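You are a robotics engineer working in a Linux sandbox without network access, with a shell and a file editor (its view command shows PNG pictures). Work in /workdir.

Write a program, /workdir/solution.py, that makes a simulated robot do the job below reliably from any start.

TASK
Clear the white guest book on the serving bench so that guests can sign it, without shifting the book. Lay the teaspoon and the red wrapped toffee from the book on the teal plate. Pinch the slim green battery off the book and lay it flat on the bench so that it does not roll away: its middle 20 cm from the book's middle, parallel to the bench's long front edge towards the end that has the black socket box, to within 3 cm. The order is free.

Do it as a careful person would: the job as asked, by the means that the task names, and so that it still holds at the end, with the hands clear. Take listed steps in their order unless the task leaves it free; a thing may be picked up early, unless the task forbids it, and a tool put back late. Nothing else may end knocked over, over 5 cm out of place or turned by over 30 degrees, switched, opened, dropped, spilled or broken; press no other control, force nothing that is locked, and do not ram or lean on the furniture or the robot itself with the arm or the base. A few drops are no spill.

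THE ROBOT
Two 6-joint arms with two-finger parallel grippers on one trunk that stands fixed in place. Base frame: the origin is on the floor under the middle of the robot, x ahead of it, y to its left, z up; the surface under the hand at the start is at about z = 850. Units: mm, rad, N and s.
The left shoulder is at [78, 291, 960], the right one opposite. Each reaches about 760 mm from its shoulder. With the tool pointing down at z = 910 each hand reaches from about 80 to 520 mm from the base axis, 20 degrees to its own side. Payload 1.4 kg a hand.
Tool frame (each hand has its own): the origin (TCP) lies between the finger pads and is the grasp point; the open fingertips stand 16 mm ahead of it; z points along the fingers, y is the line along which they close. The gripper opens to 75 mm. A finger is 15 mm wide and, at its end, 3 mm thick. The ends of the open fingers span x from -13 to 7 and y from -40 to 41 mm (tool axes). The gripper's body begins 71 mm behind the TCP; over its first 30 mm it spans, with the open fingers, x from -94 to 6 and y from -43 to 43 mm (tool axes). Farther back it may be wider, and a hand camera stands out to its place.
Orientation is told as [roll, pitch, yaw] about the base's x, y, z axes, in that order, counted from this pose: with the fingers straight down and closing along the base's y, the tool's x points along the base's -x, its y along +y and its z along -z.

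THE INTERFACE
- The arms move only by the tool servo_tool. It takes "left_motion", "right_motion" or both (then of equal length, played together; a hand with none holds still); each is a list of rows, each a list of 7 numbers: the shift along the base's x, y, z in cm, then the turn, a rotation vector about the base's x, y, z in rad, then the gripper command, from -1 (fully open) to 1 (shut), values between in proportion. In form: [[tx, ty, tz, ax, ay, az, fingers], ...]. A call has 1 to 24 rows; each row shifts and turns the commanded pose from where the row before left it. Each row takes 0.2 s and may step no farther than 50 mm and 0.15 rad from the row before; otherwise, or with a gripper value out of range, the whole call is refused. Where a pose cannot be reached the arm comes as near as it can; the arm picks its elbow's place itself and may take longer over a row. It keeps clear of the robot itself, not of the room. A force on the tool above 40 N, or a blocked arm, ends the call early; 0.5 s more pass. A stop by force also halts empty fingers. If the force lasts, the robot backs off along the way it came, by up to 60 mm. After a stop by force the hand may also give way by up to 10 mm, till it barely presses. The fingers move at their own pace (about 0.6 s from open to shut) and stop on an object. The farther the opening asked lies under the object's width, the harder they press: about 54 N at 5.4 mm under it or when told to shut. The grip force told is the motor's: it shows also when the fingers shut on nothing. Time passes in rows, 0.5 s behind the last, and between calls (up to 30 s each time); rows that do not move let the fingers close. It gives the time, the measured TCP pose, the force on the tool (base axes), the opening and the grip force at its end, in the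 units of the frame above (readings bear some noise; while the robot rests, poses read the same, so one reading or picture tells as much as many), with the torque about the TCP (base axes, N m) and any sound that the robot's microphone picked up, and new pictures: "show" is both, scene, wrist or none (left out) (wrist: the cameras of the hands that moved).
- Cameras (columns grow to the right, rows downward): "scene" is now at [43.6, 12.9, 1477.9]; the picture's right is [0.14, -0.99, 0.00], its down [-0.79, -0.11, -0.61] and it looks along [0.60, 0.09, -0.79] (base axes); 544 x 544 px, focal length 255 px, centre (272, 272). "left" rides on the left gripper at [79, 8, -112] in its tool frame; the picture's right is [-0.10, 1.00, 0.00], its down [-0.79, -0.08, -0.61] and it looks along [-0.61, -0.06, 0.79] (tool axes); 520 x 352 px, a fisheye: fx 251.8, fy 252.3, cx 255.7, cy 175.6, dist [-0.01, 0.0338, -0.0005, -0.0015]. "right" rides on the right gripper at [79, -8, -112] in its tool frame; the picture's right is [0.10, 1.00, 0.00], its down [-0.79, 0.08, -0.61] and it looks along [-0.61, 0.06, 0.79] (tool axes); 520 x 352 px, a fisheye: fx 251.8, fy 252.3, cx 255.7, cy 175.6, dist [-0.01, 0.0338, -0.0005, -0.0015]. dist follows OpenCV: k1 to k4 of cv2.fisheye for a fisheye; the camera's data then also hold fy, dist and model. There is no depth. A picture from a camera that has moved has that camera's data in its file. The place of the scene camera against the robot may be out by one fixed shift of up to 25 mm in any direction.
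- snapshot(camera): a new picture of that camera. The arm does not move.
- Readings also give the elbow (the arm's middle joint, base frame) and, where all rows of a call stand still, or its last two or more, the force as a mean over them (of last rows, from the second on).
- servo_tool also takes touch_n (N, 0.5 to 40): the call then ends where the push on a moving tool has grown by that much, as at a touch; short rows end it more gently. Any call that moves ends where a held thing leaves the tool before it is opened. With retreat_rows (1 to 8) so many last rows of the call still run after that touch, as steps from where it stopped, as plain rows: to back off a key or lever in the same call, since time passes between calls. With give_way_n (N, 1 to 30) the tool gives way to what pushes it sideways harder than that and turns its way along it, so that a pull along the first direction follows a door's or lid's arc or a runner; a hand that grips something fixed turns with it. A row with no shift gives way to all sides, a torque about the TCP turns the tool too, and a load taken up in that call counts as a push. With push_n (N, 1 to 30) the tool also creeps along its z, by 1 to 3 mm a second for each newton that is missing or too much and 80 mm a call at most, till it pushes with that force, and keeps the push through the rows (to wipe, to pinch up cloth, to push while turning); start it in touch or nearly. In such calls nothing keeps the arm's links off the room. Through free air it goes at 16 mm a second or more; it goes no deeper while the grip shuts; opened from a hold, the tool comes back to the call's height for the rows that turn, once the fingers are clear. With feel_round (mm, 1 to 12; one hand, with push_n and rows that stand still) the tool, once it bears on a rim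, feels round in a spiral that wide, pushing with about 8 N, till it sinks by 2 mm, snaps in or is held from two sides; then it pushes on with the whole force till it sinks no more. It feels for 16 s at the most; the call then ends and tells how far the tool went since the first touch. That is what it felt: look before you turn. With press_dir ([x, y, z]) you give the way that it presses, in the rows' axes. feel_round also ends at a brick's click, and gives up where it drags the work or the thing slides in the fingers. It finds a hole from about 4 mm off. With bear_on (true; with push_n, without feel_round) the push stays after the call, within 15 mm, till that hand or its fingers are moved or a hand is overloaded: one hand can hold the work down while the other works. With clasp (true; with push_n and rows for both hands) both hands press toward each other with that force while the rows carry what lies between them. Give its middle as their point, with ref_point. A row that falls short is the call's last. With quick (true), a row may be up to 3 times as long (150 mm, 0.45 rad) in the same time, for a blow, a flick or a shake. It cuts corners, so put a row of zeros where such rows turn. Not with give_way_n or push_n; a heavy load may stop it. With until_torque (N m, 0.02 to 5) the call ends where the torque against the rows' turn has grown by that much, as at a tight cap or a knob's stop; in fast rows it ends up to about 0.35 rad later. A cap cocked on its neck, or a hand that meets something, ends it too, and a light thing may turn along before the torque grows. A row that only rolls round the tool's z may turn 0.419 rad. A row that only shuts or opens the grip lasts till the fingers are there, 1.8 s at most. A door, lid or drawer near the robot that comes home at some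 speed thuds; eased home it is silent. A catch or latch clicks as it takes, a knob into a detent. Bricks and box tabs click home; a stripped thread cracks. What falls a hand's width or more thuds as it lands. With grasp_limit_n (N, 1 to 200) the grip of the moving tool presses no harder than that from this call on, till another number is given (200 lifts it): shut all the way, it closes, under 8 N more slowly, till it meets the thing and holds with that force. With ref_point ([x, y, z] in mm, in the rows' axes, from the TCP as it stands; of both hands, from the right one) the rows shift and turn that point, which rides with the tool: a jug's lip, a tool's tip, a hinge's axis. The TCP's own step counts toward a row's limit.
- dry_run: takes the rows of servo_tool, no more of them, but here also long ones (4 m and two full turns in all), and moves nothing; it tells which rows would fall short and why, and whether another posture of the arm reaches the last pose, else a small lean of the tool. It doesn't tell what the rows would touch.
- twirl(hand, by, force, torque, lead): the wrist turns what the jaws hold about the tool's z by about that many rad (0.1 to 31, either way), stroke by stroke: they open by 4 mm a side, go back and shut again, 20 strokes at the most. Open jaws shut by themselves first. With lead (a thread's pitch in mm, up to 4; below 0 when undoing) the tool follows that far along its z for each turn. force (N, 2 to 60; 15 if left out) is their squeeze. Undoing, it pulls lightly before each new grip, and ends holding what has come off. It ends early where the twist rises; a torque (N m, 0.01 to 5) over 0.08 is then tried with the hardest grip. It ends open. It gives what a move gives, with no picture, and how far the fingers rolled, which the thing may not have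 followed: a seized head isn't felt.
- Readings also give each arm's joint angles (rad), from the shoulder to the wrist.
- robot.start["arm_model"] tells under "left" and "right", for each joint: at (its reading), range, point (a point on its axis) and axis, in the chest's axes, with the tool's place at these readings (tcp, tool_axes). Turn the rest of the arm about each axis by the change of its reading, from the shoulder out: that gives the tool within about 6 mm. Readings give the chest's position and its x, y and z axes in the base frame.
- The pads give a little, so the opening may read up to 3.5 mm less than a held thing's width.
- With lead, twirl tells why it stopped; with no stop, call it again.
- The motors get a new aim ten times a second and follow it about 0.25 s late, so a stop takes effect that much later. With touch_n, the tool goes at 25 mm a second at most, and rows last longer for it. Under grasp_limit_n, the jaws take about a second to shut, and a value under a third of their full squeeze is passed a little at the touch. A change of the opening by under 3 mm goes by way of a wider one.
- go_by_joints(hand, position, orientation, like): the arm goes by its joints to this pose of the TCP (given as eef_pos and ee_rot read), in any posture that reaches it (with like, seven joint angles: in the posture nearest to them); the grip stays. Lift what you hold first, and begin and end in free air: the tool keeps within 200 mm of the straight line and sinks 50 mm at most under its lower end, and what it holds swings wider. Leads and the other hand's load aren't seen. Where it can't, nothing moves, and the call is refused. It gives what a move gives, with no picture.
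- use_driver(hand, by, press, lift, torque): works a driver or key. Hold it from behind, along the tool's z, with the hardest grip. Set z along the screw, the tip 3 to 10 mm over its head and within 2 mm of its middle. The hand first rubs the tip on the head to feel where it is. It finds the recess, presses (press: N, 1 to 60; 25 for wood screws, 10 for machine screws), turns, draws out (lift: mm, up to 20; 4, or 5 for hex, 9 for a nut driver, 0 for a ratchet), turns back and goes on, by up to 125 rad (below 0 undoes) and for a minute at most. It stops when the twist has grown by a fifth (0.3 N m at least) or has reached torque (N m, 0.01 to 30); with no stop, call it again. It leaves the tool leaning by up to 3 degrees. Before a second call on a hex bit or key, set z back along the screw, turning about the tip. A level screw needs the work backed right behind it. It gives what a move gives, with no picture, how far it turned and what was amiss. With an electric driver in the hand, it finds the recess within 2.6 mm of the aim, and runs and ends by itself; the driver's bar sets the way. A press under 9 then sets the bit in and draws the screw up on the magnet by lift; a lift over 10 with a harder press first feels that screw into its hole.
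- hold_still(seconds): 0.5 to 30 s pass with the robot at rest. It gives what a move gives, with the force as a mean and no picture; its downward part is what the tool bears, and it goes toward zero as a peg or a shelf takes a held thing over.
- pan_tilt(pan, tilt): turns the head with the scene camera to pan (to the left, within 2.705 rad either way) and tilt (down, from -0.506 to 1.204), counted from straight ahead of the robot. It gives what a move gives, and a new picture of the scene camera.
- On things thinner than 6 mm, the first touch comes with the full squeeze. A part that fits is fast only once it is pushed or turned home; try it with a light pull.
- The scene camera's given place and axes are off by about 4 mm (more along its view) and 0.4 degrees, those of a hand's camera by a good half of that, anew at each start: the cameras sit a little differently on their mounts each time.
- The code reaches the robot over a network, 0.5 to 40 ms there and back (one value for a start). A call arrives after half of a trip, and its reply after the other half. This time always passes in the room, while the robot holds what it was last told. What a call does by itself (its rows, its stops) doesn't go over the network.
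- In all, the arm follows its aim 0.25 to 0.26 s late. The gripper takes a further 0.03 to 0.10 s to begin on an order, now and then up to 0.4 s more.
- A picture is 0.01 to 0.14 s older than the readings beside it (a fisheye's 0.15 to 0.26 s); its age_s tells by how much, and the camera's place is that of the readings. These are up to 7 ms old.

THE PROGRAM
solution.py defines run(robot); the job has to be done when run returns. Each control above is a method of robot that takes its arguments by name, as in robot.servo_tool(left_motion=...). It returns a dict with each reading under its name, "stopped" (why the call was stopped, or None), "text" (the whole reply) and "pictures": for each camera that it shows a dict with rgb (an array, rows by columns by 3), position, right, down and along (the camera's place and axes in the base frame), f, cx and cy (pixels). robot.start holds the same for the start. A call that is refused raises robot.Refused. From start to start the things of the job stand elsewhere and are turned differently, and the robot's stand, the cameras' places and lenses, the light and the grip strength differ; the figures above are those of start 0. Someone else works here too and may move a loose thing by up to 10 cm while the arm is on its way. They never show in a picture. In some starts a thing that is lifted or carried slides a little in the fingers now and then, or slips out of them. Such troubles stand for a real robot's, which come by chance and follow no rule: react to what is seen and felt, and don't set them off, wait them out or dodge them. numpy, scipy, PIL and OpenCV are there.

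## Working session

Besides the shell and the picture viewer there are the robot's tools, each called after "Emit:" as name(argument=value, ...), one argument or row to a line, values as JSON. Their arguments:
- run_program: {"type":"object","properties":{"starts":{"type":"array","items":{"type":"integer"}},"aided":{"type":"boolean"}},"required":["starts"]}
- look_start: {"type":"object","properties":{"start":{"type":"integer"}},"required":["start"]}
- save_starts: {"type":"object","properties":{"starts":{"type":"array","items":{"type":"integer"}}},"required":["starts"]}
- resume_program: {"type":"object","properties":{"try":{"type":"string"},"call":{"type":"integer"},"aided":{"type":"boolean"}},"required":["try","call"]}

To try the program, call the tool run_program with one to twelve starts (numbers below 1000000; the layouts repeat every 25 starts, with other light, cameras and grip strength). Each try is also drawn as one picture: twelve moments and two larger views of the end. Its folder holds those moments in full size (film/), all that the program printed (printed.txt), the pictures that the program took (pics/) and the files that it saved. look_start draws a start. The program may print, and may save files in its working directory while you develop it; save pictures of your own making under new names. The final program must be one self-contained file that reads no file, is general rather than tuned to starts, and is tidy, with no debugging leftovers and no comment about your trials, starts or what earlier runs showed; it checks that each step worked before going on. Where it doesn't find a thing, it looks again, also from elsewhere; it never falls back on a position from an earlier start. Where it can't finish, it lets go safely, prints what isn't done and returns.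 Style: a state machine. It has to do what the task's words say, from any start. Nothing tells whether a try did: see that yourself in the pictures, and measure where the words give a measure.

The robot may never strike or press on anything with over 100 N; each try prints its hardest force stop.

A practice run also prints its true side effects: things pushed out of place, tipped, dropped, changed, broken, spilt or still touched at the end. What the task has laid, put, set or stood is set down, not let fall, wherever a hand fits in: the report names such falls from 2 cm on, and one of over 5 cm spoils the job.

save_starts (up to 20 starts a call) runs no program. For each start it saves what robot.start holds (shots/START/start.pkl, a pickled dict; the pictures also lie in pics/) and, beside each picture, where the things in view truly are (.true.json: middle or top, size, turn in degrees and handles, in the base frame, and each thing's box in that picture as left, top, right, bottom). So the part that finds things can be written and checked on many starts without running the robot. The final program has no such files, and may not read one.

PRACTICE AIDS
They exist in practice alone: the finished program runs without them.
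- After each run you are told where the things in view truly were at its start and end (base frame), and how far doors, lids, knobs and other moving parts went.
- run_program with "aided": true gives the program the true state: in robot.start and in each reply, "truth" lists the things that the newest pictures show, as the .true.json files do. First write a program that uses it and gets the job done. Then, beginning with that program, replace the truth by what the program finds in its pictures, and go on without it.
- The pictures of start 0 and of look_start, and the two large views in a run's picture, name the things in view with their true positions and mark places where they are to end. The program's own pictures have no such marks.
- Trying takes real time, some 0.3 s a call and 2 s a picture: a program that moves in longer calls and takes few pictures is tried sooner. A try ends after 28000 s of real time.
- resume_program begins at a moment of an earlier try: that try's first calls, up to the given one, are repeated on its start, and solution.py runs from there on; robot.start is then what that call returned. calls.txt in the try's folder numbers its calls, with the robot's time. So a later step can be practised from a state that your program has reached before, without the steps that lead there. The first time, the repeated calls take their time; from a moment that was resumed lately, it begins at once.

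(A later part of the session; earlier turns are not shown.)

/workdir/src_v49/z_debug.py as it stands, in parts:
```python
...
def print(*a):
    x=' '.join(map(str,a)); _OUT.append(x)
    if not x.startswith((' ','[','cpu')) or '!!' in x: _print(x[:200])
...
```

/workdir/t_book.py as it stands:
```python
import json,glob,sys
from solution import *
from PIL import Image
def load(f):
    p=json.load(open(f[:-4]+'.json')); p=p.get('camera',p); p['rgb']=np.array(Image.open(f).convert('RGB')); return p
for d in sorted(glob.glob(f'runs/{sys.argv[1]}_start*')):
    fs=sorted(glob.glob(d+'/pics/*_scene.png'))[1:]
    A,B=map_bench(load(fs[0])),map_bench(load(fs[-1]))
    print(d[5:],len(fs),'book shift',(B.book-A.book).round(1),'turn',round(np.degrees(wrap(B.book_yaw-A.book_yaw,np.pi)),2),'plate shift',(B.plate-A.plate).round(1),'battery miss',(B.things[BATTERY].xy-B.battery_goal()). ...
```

Emit:
run_program(
  starts=[312,313,314,315,316,317,318,319,320,321,322,323],
)

```text
start 312: the program ran to its end; ended at 248 s after 134 calls; force stops 0; side effects: none; picture: runs/050_start312/film.png
truly, at the start (base frame, mm): teaspoon middle [470.0, 99.0, 868.0], turned 0.0 degrees; side plate middle [411.0, 283.0, 860.0], turned 10.0 degrees; wrapped toffee middle [470.0, 44.0, 867.0], turned 0.0 degrees; aa battery middle [470.0, -31.0, 868.0], turned 0.0 degrees; serving bench left end top [460.0, 50.0, 850.0], turned 0.0 degrees; tea bag middle [625.0, -390.0, 853.0]; guest book middle [470.0, 29.0, 855.0], turned 0.0 degrees; top serving bench drawer middle [607.0, -250.0, 660.0], slid to 0.0 (shut 0.0, open 638.0); mug middle [680.0, -540.0, 897.0], turned -110.0 degrees; milk jug middle [780.0, -380.0, 900.0], turned -100.0 degrees; sugar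 bowl middle [800.0, -230.0, 878.0], turned 0.0 degrees; kitchen scale tare button middle [624.0, 340.0, 869.0], slid to -0.0 (shut 0.0, open 2.0); mug middle [660.0, -670.0, 897.0], turned -60.0 degrees
truly, at the end (base frame, mm): teaspoon middle [419.0, 283.0, 863.0], turned -1.0 degrees; side plate middle [411.0, 283.0, 860.0], turned 10.0 degrees; wrapped toffee middle [411.0, 237.0, 862.0], turned 0.0 degrees; aa battery middle [472.0, -172.0, 857.0], turned -43.0 degrees; serving bench left end top [460.0, 50.0, 850.0], turned 0.0 degrees; tea bag middle [615.0, -465.0, 853.0]; tea bag middle [625.0, -390.0, 853.0]; mug middle [680.0, -540.0, 897.0], turned -110.0 degrees; mug middle [660.0, -670.0, 897.0], turned -60.0 degrees
truly, parts that move: top serving bench drawer slides from 0 (shut) to 638 (open) mm: 0 at the start, 0 to 0 on the way, 0 at the end; kitchen scale tare button slides from 0 (shut) to 2 (open) mm: -0 at the start, -0 to -0 on the way, -0 at the end; white lantern door turns from 0 (shut) to 120 (open) degrees: 0 at the start, 0 to 0 on the way, 0 at the end; cream candle button slides from 0 (shut) to 2 (open) mm: -0 at the start, -0 to -0 on the way, -0 at the end; white lantern carry ring turns from 0 (shut) to 95 (open) degrees: 0 at the start, 0 to 0 on the way, 0 at the end; left serving bench door turns from 0 (shut) to 108 (open) degrees: 0 at the start, 0 to 0 on the way, 0 at the end
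Done: the book is clear and all things are in place.

start 313: the program ran to its end; ended at 226 s after 136 calls; force stops 0; side effects: none; picture: runs/050_start313/film.png
truly, at the start (base frame, mm): teaspoon middle [558.0, 102.0, 868.0], turned 0.0 degrees; side plate middle [546.0, 273.0, 860.0], turned 87.0 degrees; wrapped toffee middle [558.0, 47.0, 867.0], turned 0.0 degrees; aa battery middle [558.0, -28.0, 868.0], turned 0.0 degrees; serving bench left end top [560.0, 50.0, 850.0], turned 0.0 degrees; tea bag middle [725.0, -390.0, 853.0]; tea bag middle [715.0, -465.0, 853.0]; guest book middle [558.0, 32.0, 855.0], turned 0.0 degrees; top serving bench drawer middle [707.0, -250.0, 660.0], slid to 0.0 (shut 0.0, open 638.0); mug middle [780.0, -540.0, 897.0], turned -110.0 degrees
truly, at the end (base frame, mm): teaspoon middle [555.0, 273.0, 864.0], turned 0.0 degrees; side plate middle [546.0, 273.0, 860.0], turned 87.0 degrees; wrapped toffee middle [549.0, 226.0, 862.0], turned 3.0 degrees; aa battery middle [561.0, -171.0, 857.0], turned 0.0 degrees; serving bench left end top [560.0, 50.0, 850.0], turned 0.0 degrees; tea bag middle [715.0, -465.0, 853.0]
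truly, parts that move: top serving bench drawer slides from 0 (shut) to 638 (open) mm: 0 at the start, 0 to 0 on the way, 0 at the end; white lantern door turns from 0 (shut) to 120 (open) degrees: 0 at the start, 0 to 0 on the way, 0 at the end; kitchen scale tare button slides from 0 (shut) to 2 (open) mm: -0 at the start, -0 to -0 on the way, -0 at the end; white lantern carry ring turns from 0 (shut) to 95 (open) degrees: 0 at the start, 0 to 0 on the way, 0 at the end; left serving bench door turns from 0 (shut) to 108 (open) degrees: 0 at the start, 0 to 0 on the way, 0 at the end
Done: the book is clear and all things are in place.

start 314: the program ran to its end; ended at 207 s after 123 calls; force stops 0; side effects: none; picture: runs/050_start314/film.png
truly, at the start (base frame, mm): teaspoon middle [525.0, 51.0, 868.0], turned 0.0 degrees; side plate middle [476.0, 251.0, 860.0], turned -151.0 degrees; wrapped toffee middle [525.0, -4.0, 867.0], turned 0.0 degrees; aa battery middle [525.0, -79.0, 868.0], turned 0.0 degrees; serving bench left end top [510.0, 0.0, 850.0], turned 0.0 degrees; guest book middle [525.0, -19.0, 855.0], turned 0.0 degrees
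truly, at the end (base frame, mm): teaspoon middle [493.0, 250.0, 865.0], turned -5.0 degrees; side plate middle [476.0, 251.0, 860.0], turned -151.0 degrees; wrapped toffee middle [479.0, 207.0, 862.0], turned -1.0 degrees; aa battery middle [531.0, -218.0, 857.0], turned 0.0 degrees; serving bench left end top [510.0, 0.0, 850.0], turned 0.0 degrees; tea bag middle [665.0, -515.0, 853.0]; tea bag middle [675.0, -440.0, 853.0]; kitchen scale tare button middle [674.0, 290.0, 869.0], slid to -0.0 (shut 0.0, open 2.0)
truly, parts that move: top serving bench drawer slides from 0 (shut) to 638 (open) mm: 0 at the start, 0 to 0 on the way, 0 at the end; white lantern door turns from 0 (shut) to 120 (open) degrees: 0 at the start, 0 to 0 on the way, 0 at the end; kitchen scale tare button slides from 0 (shut) to 2 (open) mm: -0 at the start, -0 to -0 on the way, -0 at the end; white lantern carry ring turns from 0 (shut) to 95 (open) degrees: 0 at the start, 0 to 0 on the way, 0 at the end; left serving bench door turns from 0 (shut) to 108 (open) degrees: 0 at the start, 0 to 0 on the way, 0 at the end
Done: the book is clear and all things are in place.

start 315: the program ran to its end; ended at 231 s after 145 calls; force stops 0; side effects: none; picture: runs/050_start315/film.png
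truly, at the start (base frame, mm): teaspoon middle [535.0, 137.0, 868.0], turned 0.0 degrees; side plate middle [518.0, 299.0, 860.0], turned -96.0 degrees; wrapped toffee middle [535.0, 82.0, 867.0], turned 0.0 degrees; aa battery middle [535.0, 7.0, 868.0], turned 0.0 degrees; serving bench left end top [510.0, 50.0, 850.0], turned 0.0 degrees; tea bag middle [675.0, -390.0, 853.0]; tea bag middle [665.0, -465.0, 853.0]; guest book middle [535.0, 67.0, 855.0], turned 0.0 degrees; top serving bench drawer middle [657.0, -250.0, 660.0], slid to 0.0 (shut 0.0, open 638.0); mug middle [730.0, -540.0, 897.0], turned -110.0 degrees; milk jug middle [830.0, -380.0, 900.0], turned -100.0 degrees
truly, at the end (base frame, mm): teaspoon middle [529.0, 300.0, 864.0], turned 0.0 degrees; side plate middle [518.0, 299.0, 860.0], turned -96.0 degrees; wrapped toffee middle [521.0, 253.0, 862.0], turned 0.0 degrees; aa battery middle [539.0, -132.0, 857.0], turned 1.0 degrees; serving bench left end top [510.0, 50.0, 850.0], turned 0.0 degrees; tea bag middle [665.0, -465.0, 853.0]; tea bag middle [675.0, -390.0, 853.0]; kitchen scale tare button middle [674.0, 340.0, 869.0], slid to -0.0 (shut 0.0, open 2.0)
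truly, parts that move: top serving bench drawer slides from 0 (shut) to 638 (open) mm: 0 at the start, 0 to 0 on the way, 0 at the end; kitchen scale tare button slides from 0 (shut) to 2 (open) mm: -0 at the start, -0 to -0 on the way, -0 at the end; white lantern door turns from 0 (shut) to 120 (open) degrees: 0 at the start, 0 to 0 on the way, 0 at the end; white lantern carry ring turns from 0 (shut) to 95 (open) degrees: 0 at the start, 0 to 0 on the way, 0 at the end; left serving bench door turns from 0 (shut) to 108 (open) degrees: 0 at the start, 0 to 0 on the way, 0 at the end
Done: the book is clear and all things are in place.

start 316: the program ran to its end; ended at 272 s after 156 calls; force stops 0; side effects: none; picture: runs/050_start316/film.png
truly, at the start (base frame, mm): teaspoon middle [459.0, 104.0, 868.0], turned 0.0 degrees; side plate middle [432.0, 258.0, 860.0], turned 177.0 degrees; wrapped toffee middle [459.0, 49.0, 867.0], turned 0.0 degrees; aa battery middle [459.0, -26.0, 868.0], turned 0.0 degrees; serving bench left end top [460.0, 50.0, 850.0], turned 0.0 degrees; tea bag middle [625.0, -390.0, 853.0]; tea bag middle [615.0, -465.0, 853.0]; top serving bench drawer middle [607.0, -250.0, 660.0], slid to 0.0 (shut 0.0, open 638.0); guest book middle [459.0, 34.0, 855.0], turned 0.0 degrees; mug middle [680.0, -540.0, 897.0], turned -110.0 degrees; milk jug middle [780.0, -380.0, 900.0], turned -100.0 degrees; sugar bowl middle [800.0, -230.0, 878.0], turned 0.0 degrees; kitchen scale tare button middle [624.0, 340.0, 869.0], slid to -0.0 (shut 0.0, open 2.0); mug middle [660.0, -670.0, 897.0], turned -60.0 degrees
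truly, at the end (base frame, mm): teaspoon middle [442.0, 259.0, 864.0], turned 0.0 degrees; side plate middle [432.0, 258.0, 860.0], turned 177.0 degrees; wrapped toffee middle [433.0, 212.0, 862.0], turned 1.0 degrees; aa battery middle [461.0, -167.0, 857.0], turned -179.0 degrees; serving bench left end top [460.0, 50.0, 850.0], turned 0.0 degrees; tea bag middle [615.0, -465.0, 853.0]; tea bag middle [625.0, -390.0, 853.0]; mug middle [680.0, -540.0, 897.0], turned -110.0 degrees; mug middle [660.0, -670.0, 897.0], turned -60.0 degrees; kitchen scale middle [710.0, 395.0, 859.0], turned -90.0 degrees
truly, parts that move: top serving bench drawer slides from 0 (shut) to 638 (open) mm: 0 at the start, 0 to 0 on the way, 0 at the end; kitchen scale tare button slides from 0 (shut) to 2 (open) mm: -0 at the start, -0 to -0 on the way, -0 at the end; white lantern door turns from 0 (shut) to 120 (open) degrees: 0 at the start, 0 to 0 on the way, 0 at the end; white lantern carry ring turns from 0 (shut) to 95 (open) degrees: 0 at the start, 0 to 0 on the way, 0 at the end; left serving bench door turns from 0 (shut) to 108 (open) degrees: 0 at the start, 0 to 0 on the way, 0 at the end
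Done: the book is clear and all things are in place.

start 317: the program ran to its end; ended at 230 s after 142 calls; force stops 0; side effects: none; picture: runs/050_start317/film.png
truly, at the start (base frame, mm): teaspoon middle [564.0, 50.0, 868.0], turned 0.0 degrees; side plate middle [548.0, 222.0, 860.0], turned 84.0 degrees; wrapped toffee middle [564.0, -5.0, 867.0], turned 0.0 degrees; aa battery middle [564.0, -80.0, 868.0], turned 0.0 degrees; serving bench left end top [560.0, 0.0, 850.0], turned 0.0 degrees; guest book middle [564.0, -20.0, 855.0], turned 0.0 degrees
truly, at the end (base frame, mm): teaspoon middle [558.0, 222.0, 864.0], turned 2.0 degrees; side plate middle [548.0, 222.0, 860.0], turned 84.0 degrees; wrapped toffee middle [552.0, 175.0, 862.0], turned 0.0 degrees; aa battery middle [566.0, -224.0, 857.0], turned 0.0 degrees; serving bench left end top [560.0, 0.0, 850.0], turned 0.0 degrees
truly, parts that move: top serving bench drawer slides from 0 (shut) to 638 (open) mm: 0 at the start, 0 to 0 on the way, 0 at the end; white lantern door turns from 0 (shut) to 120 (open) degrees: 0 at the start, 0 to 0 on the way, 0 at the end; kitchen scale tare button slides from 0 (shut) to 2 (open) mm: -0 at the start, -0 to -0 on the way, -0 at the end; white lantern carry ring turns from 0 (shut) to 95 (open) degrees: 0 at the start, 0 to 0 on the way, 0 at the end; left serving bench door turns from 0 (shut) to 108 (open) degrees: 0 at the start, 0 to 0 on the way, 0 at the end
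Done: the book is clear and all things are in place.

start 318: the program ran to its end; ended at 221 s after 135 calls; force stops 0; side effects: none; picture: runs/050_start318/film.png
truly, at the start (base frame, mm): teaspoon middle [488.0, 58.0, 868.0], turned 0.0 degrees; side plate middle [473.0, 226.0, 860.0], turned 1.0 degrees; wrapped toffee middle [488.0, 3.0, 867.0], turned 0.0 degrees; aa battery middle [488.0, -72.0, 868.0], turned 0.0 degrees; serving bench left end top [460.0, 0.0, 850.0], turned 0.0 degrees; guest book middle [488.0, -12.0, 855.0], turned 0.0 degrees
truly, at the end (base frame, mm): teaspoon middle [482.0, 226.0, 863.0], turned 0.0 degrees; side plate middle [473.0, 225.0, 860.0], turned 1.0 degrees; wrapped toffee middle [474.0, 179.0, 862.0], turned 0.0 degrees; aa battery middle [493.0, -213.0, 857.0], turned 0.0 degrees; serving bench left end top [460.0, 0.0, 850.0], turned 0.0 degrees; tea bag middle [615.0, -515.0, 853.0]; tea bag middle [625.0, -440.0, 853.0]; kitchen scale tare button middle [624.0, 290.0, 869.0], slid to -0.0 (shut 0.0, open 2.0); mug middle [680.0, -590.0, 897.0], turned -110.0 degrees; kitchen scale middle [710.0, 345.0, 859.0], turned -90.0 degrees; mug middle [660.0, -720.0, 897.0], turned -60.0 degrees
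truly, parts that move: top serving bench drawer slides from 0 (shut) to 638 (open) mm: 0 at the start, 0 to 0 on the way, 0 at the end; white lantern door turns from 0 (shut) to 120 (open) degrees: 0 at the start, 0 to 0 on the way, 0 at the end; kitchen scale tare button slides from 0 (shut) to 2 (open) mm: -0 at the start, -0 to -0 on the way, -0 at the end; white lantern carry ring turns from 0 (shut) to 95 (open) degrees: 0 at the start, 0 to 0 on the way, 0 at the end; left serving bench door turns from 0 (shut) to 108 (open) degrees: 0 at the start, 0 to 0 on the way, 0 at the end
Done: the book is clear and all things are in place.

start 319: the program ran to its end; ended at 208 s after 123 calls; force stops 0; side effects: none; picture: runs/050_start319/film.png
truly, at the start (base frame, mm): teaspoon middle [512.0, 95.0, 868.0], turned 0.0 degrees; side plate middle [520.0, 240.0, 860.0], turned 0.0 degrees; wrapped toffee middle [512.0, 40.0, 867.0], turned 0.0 degrees; aa battery middle [512.0, -35.0, 868.0], turned 0.0 degrees; serving bench left end top [510.0, 0.0, 850.0], turned 0.0 degrees; tea bag middle [675.0, -440.0, 853.0]; guest book middle [512.0, 25.0, 855.0], turned 0.0 degrees; tea bag middle [665.0, -515.0, 853.0]; top serving bench drawer middle [657.0, -300.0, 660.0], slid to 0.0 (shut 0.0, open 638.0); mug middle [730.0, -590.0, 897.0], turned -110.0 degrees
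truly, at the end (base frame, mm): teaspoon middle [529.0, 239.0, 863.0], turned -1.0 degrees; side plate middle [520.0, 240.0, 860.0], turned 0.0 degrees; wrapped toffee middle [522.0, 285.0, 862.0], turned -1.0 degrees; aa battery middle [517.0, -175.0, 857.0], turned 0.0 degrees; serving bench left end top [510.0, 0.0, 850.0], turned 0.0 degrees; tea bag middle [665.0, -515.0, 853.0]; tea bag middle [675.0, -440.0, 853.0]
truly, parts that move: top serving bench drawer slides from 0 (shut) to 638 (open) mm: 0 at the start, 0 to 0 on the way, 0 at the end; kitchen scale tare button slides from 0 (shut) to 2 (open) mm: -0 at the start, -0 to -0 on the way, -0 at the end; white lantern door turns from 0 (shut) to 120 (open) degrees: 0 at the start, 0 to 0 on the way, 0 at the end; white lantern carry ring turns from 0 (shut) to 95 (open) degrees: 0 at the start, 0 to 0 on the way, 0 at the end; left serving bench door turns from 0 (shut) to 108 (open) degrees: 0 at the start, 0 to 0 on the way, 0 at the end
Done: the book is clear and all things are in place.

start 320: the program ran to its end; ended at 219 s after 127 calls; force stops 0; side effects: none; picture: runs/050_start320/film.png
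truly, at the start (base frame, mm): teaspoon middle [586.0, 12.0, 868.0], turned 0.0 degrees; side plate middle [537.0, 209.0, 860.0], turned 137.0 degrees; wrapped toffee middle [586.0, -43.0, 867.0], turned 0.0 degrees; aa battery middle [586.0, -118.0, 868.0], turned 0.0 degrees; serving bench left end top [560.0, -50.0, 850.0], turned 0.0 degrees; guest book middle [586.0, -58.0, 855.0], turned 0.0 degrees
truly, at the end (base frame, mm): teaspoon middle [548.0, 210.0, 864.0], turned -2.0 degrees; side plate middle [537.0, 209.0, 860.0], turned 137.0 degrees; wrapped toffee middle [542.0, 164.0, 862.0], turned -1.0 degrees; aa battery middle [590.0, -260.0, 857.0], turned 1.0 degrees; serving bench left end top [560.0, -50.0, 850.0], turned 0.0 degrees
truly, parts that move: top serving bench drawer slides from 0 (shut) to 638 (open) mm: 0 at the start, 0 to 0 on the way, 0 at the end; white lantern door turns from 0 (shut) to 120 (open) degrees: 0 at the start, 0 to 0 on the way, 0 at the end; white lantern carry ring turns from 0 (shut) to 95 (open) degrees: 0 at the start, 0 to 0 on the way, 0 at the end; kitchen scale tare button slides from 0 (shut) to 2 (open) mm: -0 at the start, -0 to -0 on the way, -0 at the end; left serving bench door turns from 0 (shut) to 108 (open) degrees: 0 at the start, 0 to 0 on the way, 0 at the end
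Done: the book is clear and all things are in place.

start 321: the program ran to its end; ended at 278 s after 160 calls; force stops 0; side effects: none; picture: runs/050_start321/film.png
truly, at the start (base frame, mm): teaspoon middle [564.0, 91.0, 868.0], turned 0.0 degrees; side plate middle [549.0, 260.0, 860.0], turned 73.0 degrees; wrapped toffee middle [564.0, 36.0, 867.0], turned 0.0 degrees; aa battery middle [564.0, -39.0, 868.0], turned 0.0 degrees; serving bench left end top [560.0, 0.0, 850.0], turned 0.0 degrees; guest book middle [564.0, 21.0, 855.0], turned 0.0 degrees
truly, at the end (base frame, mm): teaspoon middle [559.0, 262.0, 863.0], turned -9.0 degrees; side plate middle [549.0, 260.0, 860.0], turned 73.0 degrees; wrapped toffee middle [551.0, 307.0, 862.0], turned 0.0 degrees; aa battery middle [568.0, -177.0, 857.0], turned 0.0 degrees; serving bench left end top [560.0, 0.0, 850.0], turned 0.0 degrees; tea bag middle [715.0, -515.0, 853.0]
truly, parts that move: white lantern door turns from 0 (shut) to 120 (open) degrees: 0 at the start, 0 to 0 on the way, 0 at the end; top serving bench drawer slides from 0 (shut) to 638 (open) mm: 0 at the start, 0 to 0 on the way, 0 at the end; white lantern carry ring turns from 0 (shut) to 95 (open) degrees: 0 at the start, 0 to 0 on the way, 0 at the end; kitchen scale tare button slides from 0 (shut) to 2 (open) mm: -0 at the start, -0 to -0 on the way, -0 at the end; left serving bench door turns from 0 (shut) to 108 (open) degrees: 0 at the start, 0 to 0 on the way, 0 at the end
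carry: stopped in row 8 (left hand): the held thing left the tool; the commanded pose is now the measured one
Done: the book is clear and all things are in place.

start 322: the program ran to its end; ended at 349 s after 191 calls; force stops 0; side effects: none; picture: runs/050_start322/film.png
truly, at the start (base frame, mm): teaspoon middle [556.0, -3.0, 868.0], turned 0.0 degrees; side plate middle [524.0, 201.0, 860.0], turned 130.0 degrees; wrapped toffee middle [556.0, -58.0, 867.0], turned 0.0 degrees; aa battery middle [556.0, -133.0, 868.0], turned 0.0 degrees; serving bench left end top [560.0, -50.0, 850.0], turned 0.0 degrees; guest book middle [556.0, -73.0, 855.0], turned 0.0 degrees
truly, at the end (base frame, mm): teaspoon middle [534.0, 200.0, 863.0], turned -9.0 degrees; side plate middle [524.0, 201.0, 860.0], turned 130.0 degrees; wrapped toffee middle [530.0, 155.0, 862.0], turned -2.0 degrees; aa battery middle [558.0, -275.0, 857.0], turned -89.0 degrees; serving bench left end top [560.0, -50.0, 850.0], turned 0.0 degrees
truly, parts that move: top serving bench drawer slides from 0 (shut) to 638 (open) mm: 0 at the start, 0 to 0 on the way, 0 at the end; white lantern door turns from 0 (shut) to 120 (open) degrees: 0 at the start, 0 to 0 on the way, 0 at the end; kitchen scale tare button slides from 0 (shut) to 2 (open) mm: -0 at the start, -0 to -0 on the way, -0 at the end; white lantern carry ring turns from 0 (shut) to 95 (open) degrees: 0 at the start, 0 to 0 on the way, 0 at the end; left serving bench door turns from 0 (shut) to 108 (open) degrees: 0 at the start, 0 to 0 on the way, 0 at the end
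carry: stopped in row 21 (left hand): the held thing left the tool; the commanded pose is now the measured one
carry: stopped in row 8 (left hand): the held thing left the tool; the commanded pose is now the measured one
Done: the book is clear and all things are in place.

start 323: the program ran to its end; ended at 208 s after 121 calls; force stops 0; side effects: none; picture: runs/050_start323/film.png
truly, at the start (base frame, mm): teaspoon middle [455.0, -9.0, 868.0], turned 0.0 degrees; side plate middle [402.0, 209.0, 860.0], turned -178.0 degrees; wrapped toffee middle [455.0, -64.0, 867.0], turned 0.0 degrees; aa battery middle [455.0, -139.0, 868.0], turned 0.0 degrees; serving bench left end top [460.0, -50.0, 850.0], turned 0.0 degrees; guest book middle [455.0, -79.0, 855.0], turned 0.0 degrees; kitchen scale tare button middle [624.0, 240.0, 869.0], slid to -0.0 (shut 0.0, open 2.0); kitchen scale middle [710.0, 295.0, 859.0], turned -90.0 degrees
truly, at the end (base frame, mm): teaspoon middle [412.0, 209.0, 864.0], turned 0.0 degrees; side plate middle [402.0, 209.0, 860.0], turned -178.0 degrees; wrapped toffee middle [406.0, 164.0, 862.0], turned 0.0 degrees; aa battery middle [462.0, -280.0, 857.0], turned 1.0 degrees; serving bench left end top [460.0, -50.0, 850.0], turned 0.0 degrees; tea bag middle [625.0, -490.0, 853.0]; tea bag middle [615.0, -565.0, 853.0]; kitchen scale tare button middle [624.0, 240.0, 869.0], slid to -0.0 (shut 0.0, open 2.0); mug middle [680.0, -640.0, 897.0], turned -110.0 degrees; guest book middle [455.0, -79.0, 855.0], turned 0.0 degrees
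truly, parts that move: kitchen scale tare button slides from 0 (shut) to 2 (open) mm: -0 at the start, -0 to -0 on the way, -0 at the end; top serving bench drawer slides from 0 (shut) to 638 (open) mm: 0 at the start, 0 to 0 on the way, 0 at the end; white lantern door turns from 0 (shut) to 120 (open) degrees: 0 at the start, 0 to 0 on the way, 0 at the end; white lantern carry ring turns from 0 (shut) to 95 (open) degrees: 0 at the start, 0 to 0 on the way, 0 at the end; left serving bench door turns from 0 (shut) to 108 (open) degrees: 0 at the start, 0 to 0 on the way, 0 at the end
Done: the book is clear and all things are in place.
```

```bash
cd /workdir && python3 t_book.py 050; cat t_sock.py; python3 - <<'E'
import numpy as np
d={312:((470,29),(472,-172)),313:((558,32),(561,-171)),314:((525,-19),(531,-218)),315:((535,67),(539,-132)),316:((459,34),(461,-167)),317:((564,-20),(566,-224)),318:((488,-12),(493,-213)),319:((512,25),(517,-175)),320:((586,-58),(590,-260)),321:((564,21),(568,-177)),322:((556,-73),(558,-275)),323:((455,-79),(462,-280))}
print({k:round(float(np.hypot(b[0]-a[0],b[1]-a[1]+200)),1) for k,(a,b) in d.items()})
from PIL import Image, ImageDraw
import glob
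rows=[]
for s in (312,316,321,322):
    fs=[f for f in sorted(glob.glob(f'runs/050_start{s}/pics/*_scene.png')) if '000_' not in f]
    rows.append([(f,Image.open(f).convert('RGB').crop((150,190,440,330)).resize((435,210),Image.BICUBIC)) for f in fs])
n=4
H=sum((len(r)+n-1)//n for r in rows)
W=Image.new('RGB',(435*n,210*H)); y=0
for r in rows:
    for k,(f,i) in enumerate(r):
        ImageDraw.Draw(i).text((3,3),f[9:],fill=(255,255,0)); W.paste(i,(435*(k%n),210*(y+k//n)))
    y+=(len(r)+n-1)//n
W.save('/tmp/z050.png'); print(W.size)
E
```

```text
050_start312 5 book shift [-0.4 -0. ] turn 0.03 plate shift [-0.4  0.1] battery miss [-0.  4.]
050_start313 4 book shift [ 0.  -0.2] turn 0.02 plate shift [ 0.1 -0.2] battery miss [ 0. -3.]
050_start314 4 book shift [-0.1 -0. ] turn -0.0 plate shift [0.1 0.2] battery miss [1. 2.]
050_start315 4 book shift [-0.   0.1] turn 0.02 plate shift [ 0.  -0.1] battery miss [-3.  3.]
050_start316 6 book shift [0.6 1. ] turn 0.06 plate shift [1.1 1.3] battery miss [ 4. -1.]
050_start317 4 book shift [0.3 0.2] turn 0.07 plate shift [0.3 0.1] battery miss [-3. -2.]
050_start318 4 book shift [0.1 0. ] turn 0.04 plate shift [ 0.1 -0.8] battery miss [ 2. -0.]
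050_start319 4 book shift [ 0.  -0.1] turn 0.07 plate shift [0.1 0. ] battery miss [-2.  2.]
050_start320 4 book shift [-0.  0.] turn 0.04 plate shift [0.1 0.1] battery miss [-1. -2.]
050_start321 5 book shift [-0.   0.2] turn 0.02 plate shift [0.2 0.1] battery miss [-2.  4.]
050_start322 7 book shift [ 0.6 -0.5] turn 0.01 plate shift [ 0.7 -0.1] battery miss [4. 1.]
050_start323 4 book shift [ 0.3 -0.1] turn 0.07 plate shift [0.3 0.2] battery miss [ 3. -2.]
import pickle,sys,glob
from solution import *
from PIL import Image
ims=[]
for d in sys.argv[1:]:
    log=pickle.load(open(f'runs/{d}/log.pkl','rb'))['log']
    pic=[r for n,k,r in log if n=='pan_tilt'][0]['pictures']['scene']
    L=map_bench(pic); v=View(pic)
    top=TopView(v,L.book+[200,-200],(330,750),BENCH_Z+20,3.0)
    ims.append(np.ascontiguousarray(top.rgb.transpose(1,0,2)[::-1,::-1]).astype(np.uint8))
rows=[np.hstack(ims[i:i+2]) for i in range(0,len(ims),2)]
Image.fromarray(np.vstack(rows)).save('pics/sock.png')
{312: 2.2, 313: 4.2, 314: 6.1, 315: 4.1, 316: 2.2, 317: 4.5, 318: 5.1, 319: 5.0, 320: 4.5, 321: 4.5, 322: 2.8, 323: 7.1}
(1740, 1680)
```

View /tmp/z050.png

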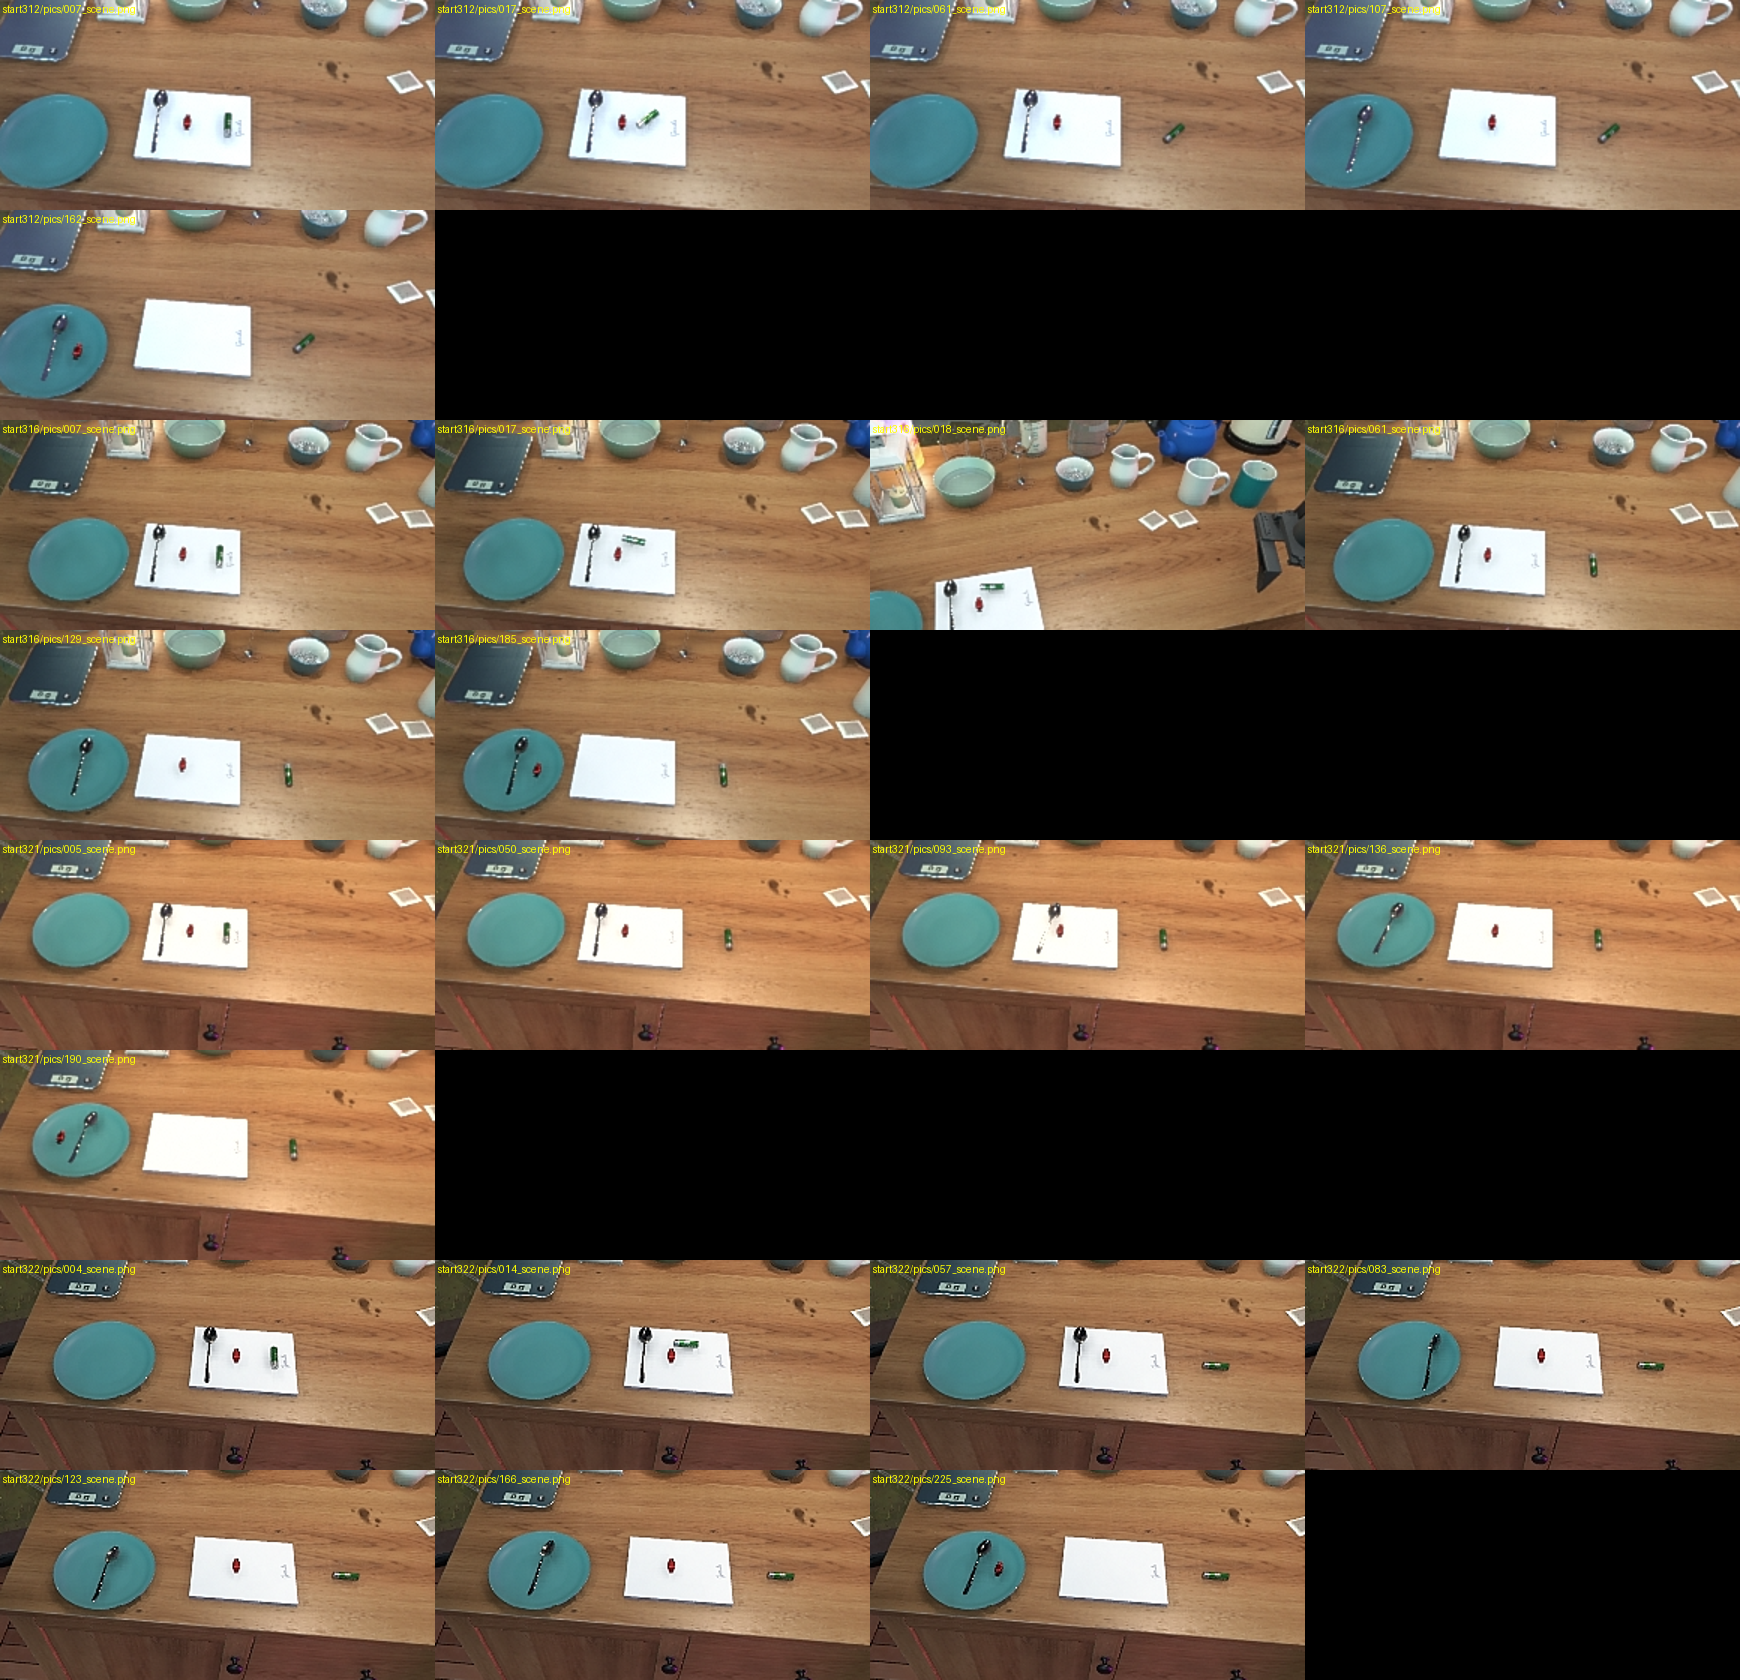

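View /workdir/pics/sock.png

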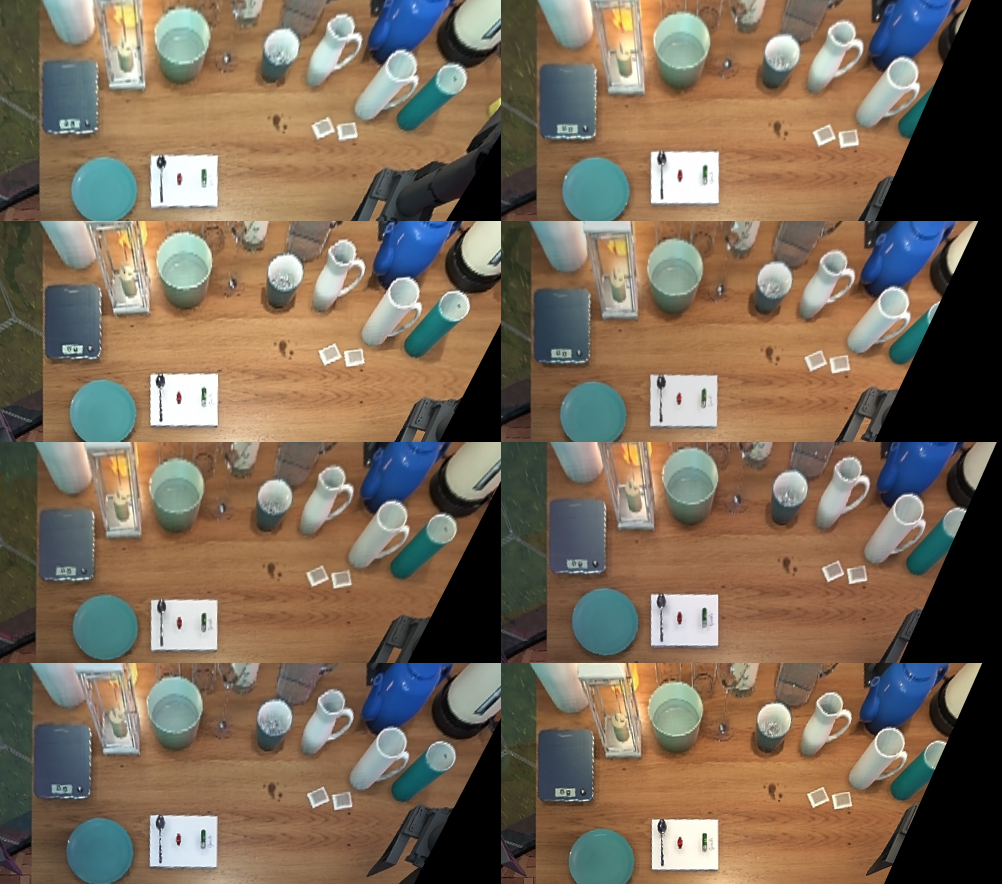

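```bash
cd /workdir && cmp solution.py runs/050_start323/solution.py && cmp solution.py runs/049_start300/solution.py && echo "same file as tested"; grep -nE "open\(|pickle|imwrite|truth|\.save\(|start [0-9]|trial|TODO" solution.py; python3 -m pyflakes solution.py 2>&1 | head
```

```text
same file as tested
python3.13: No module named pyflakes
```

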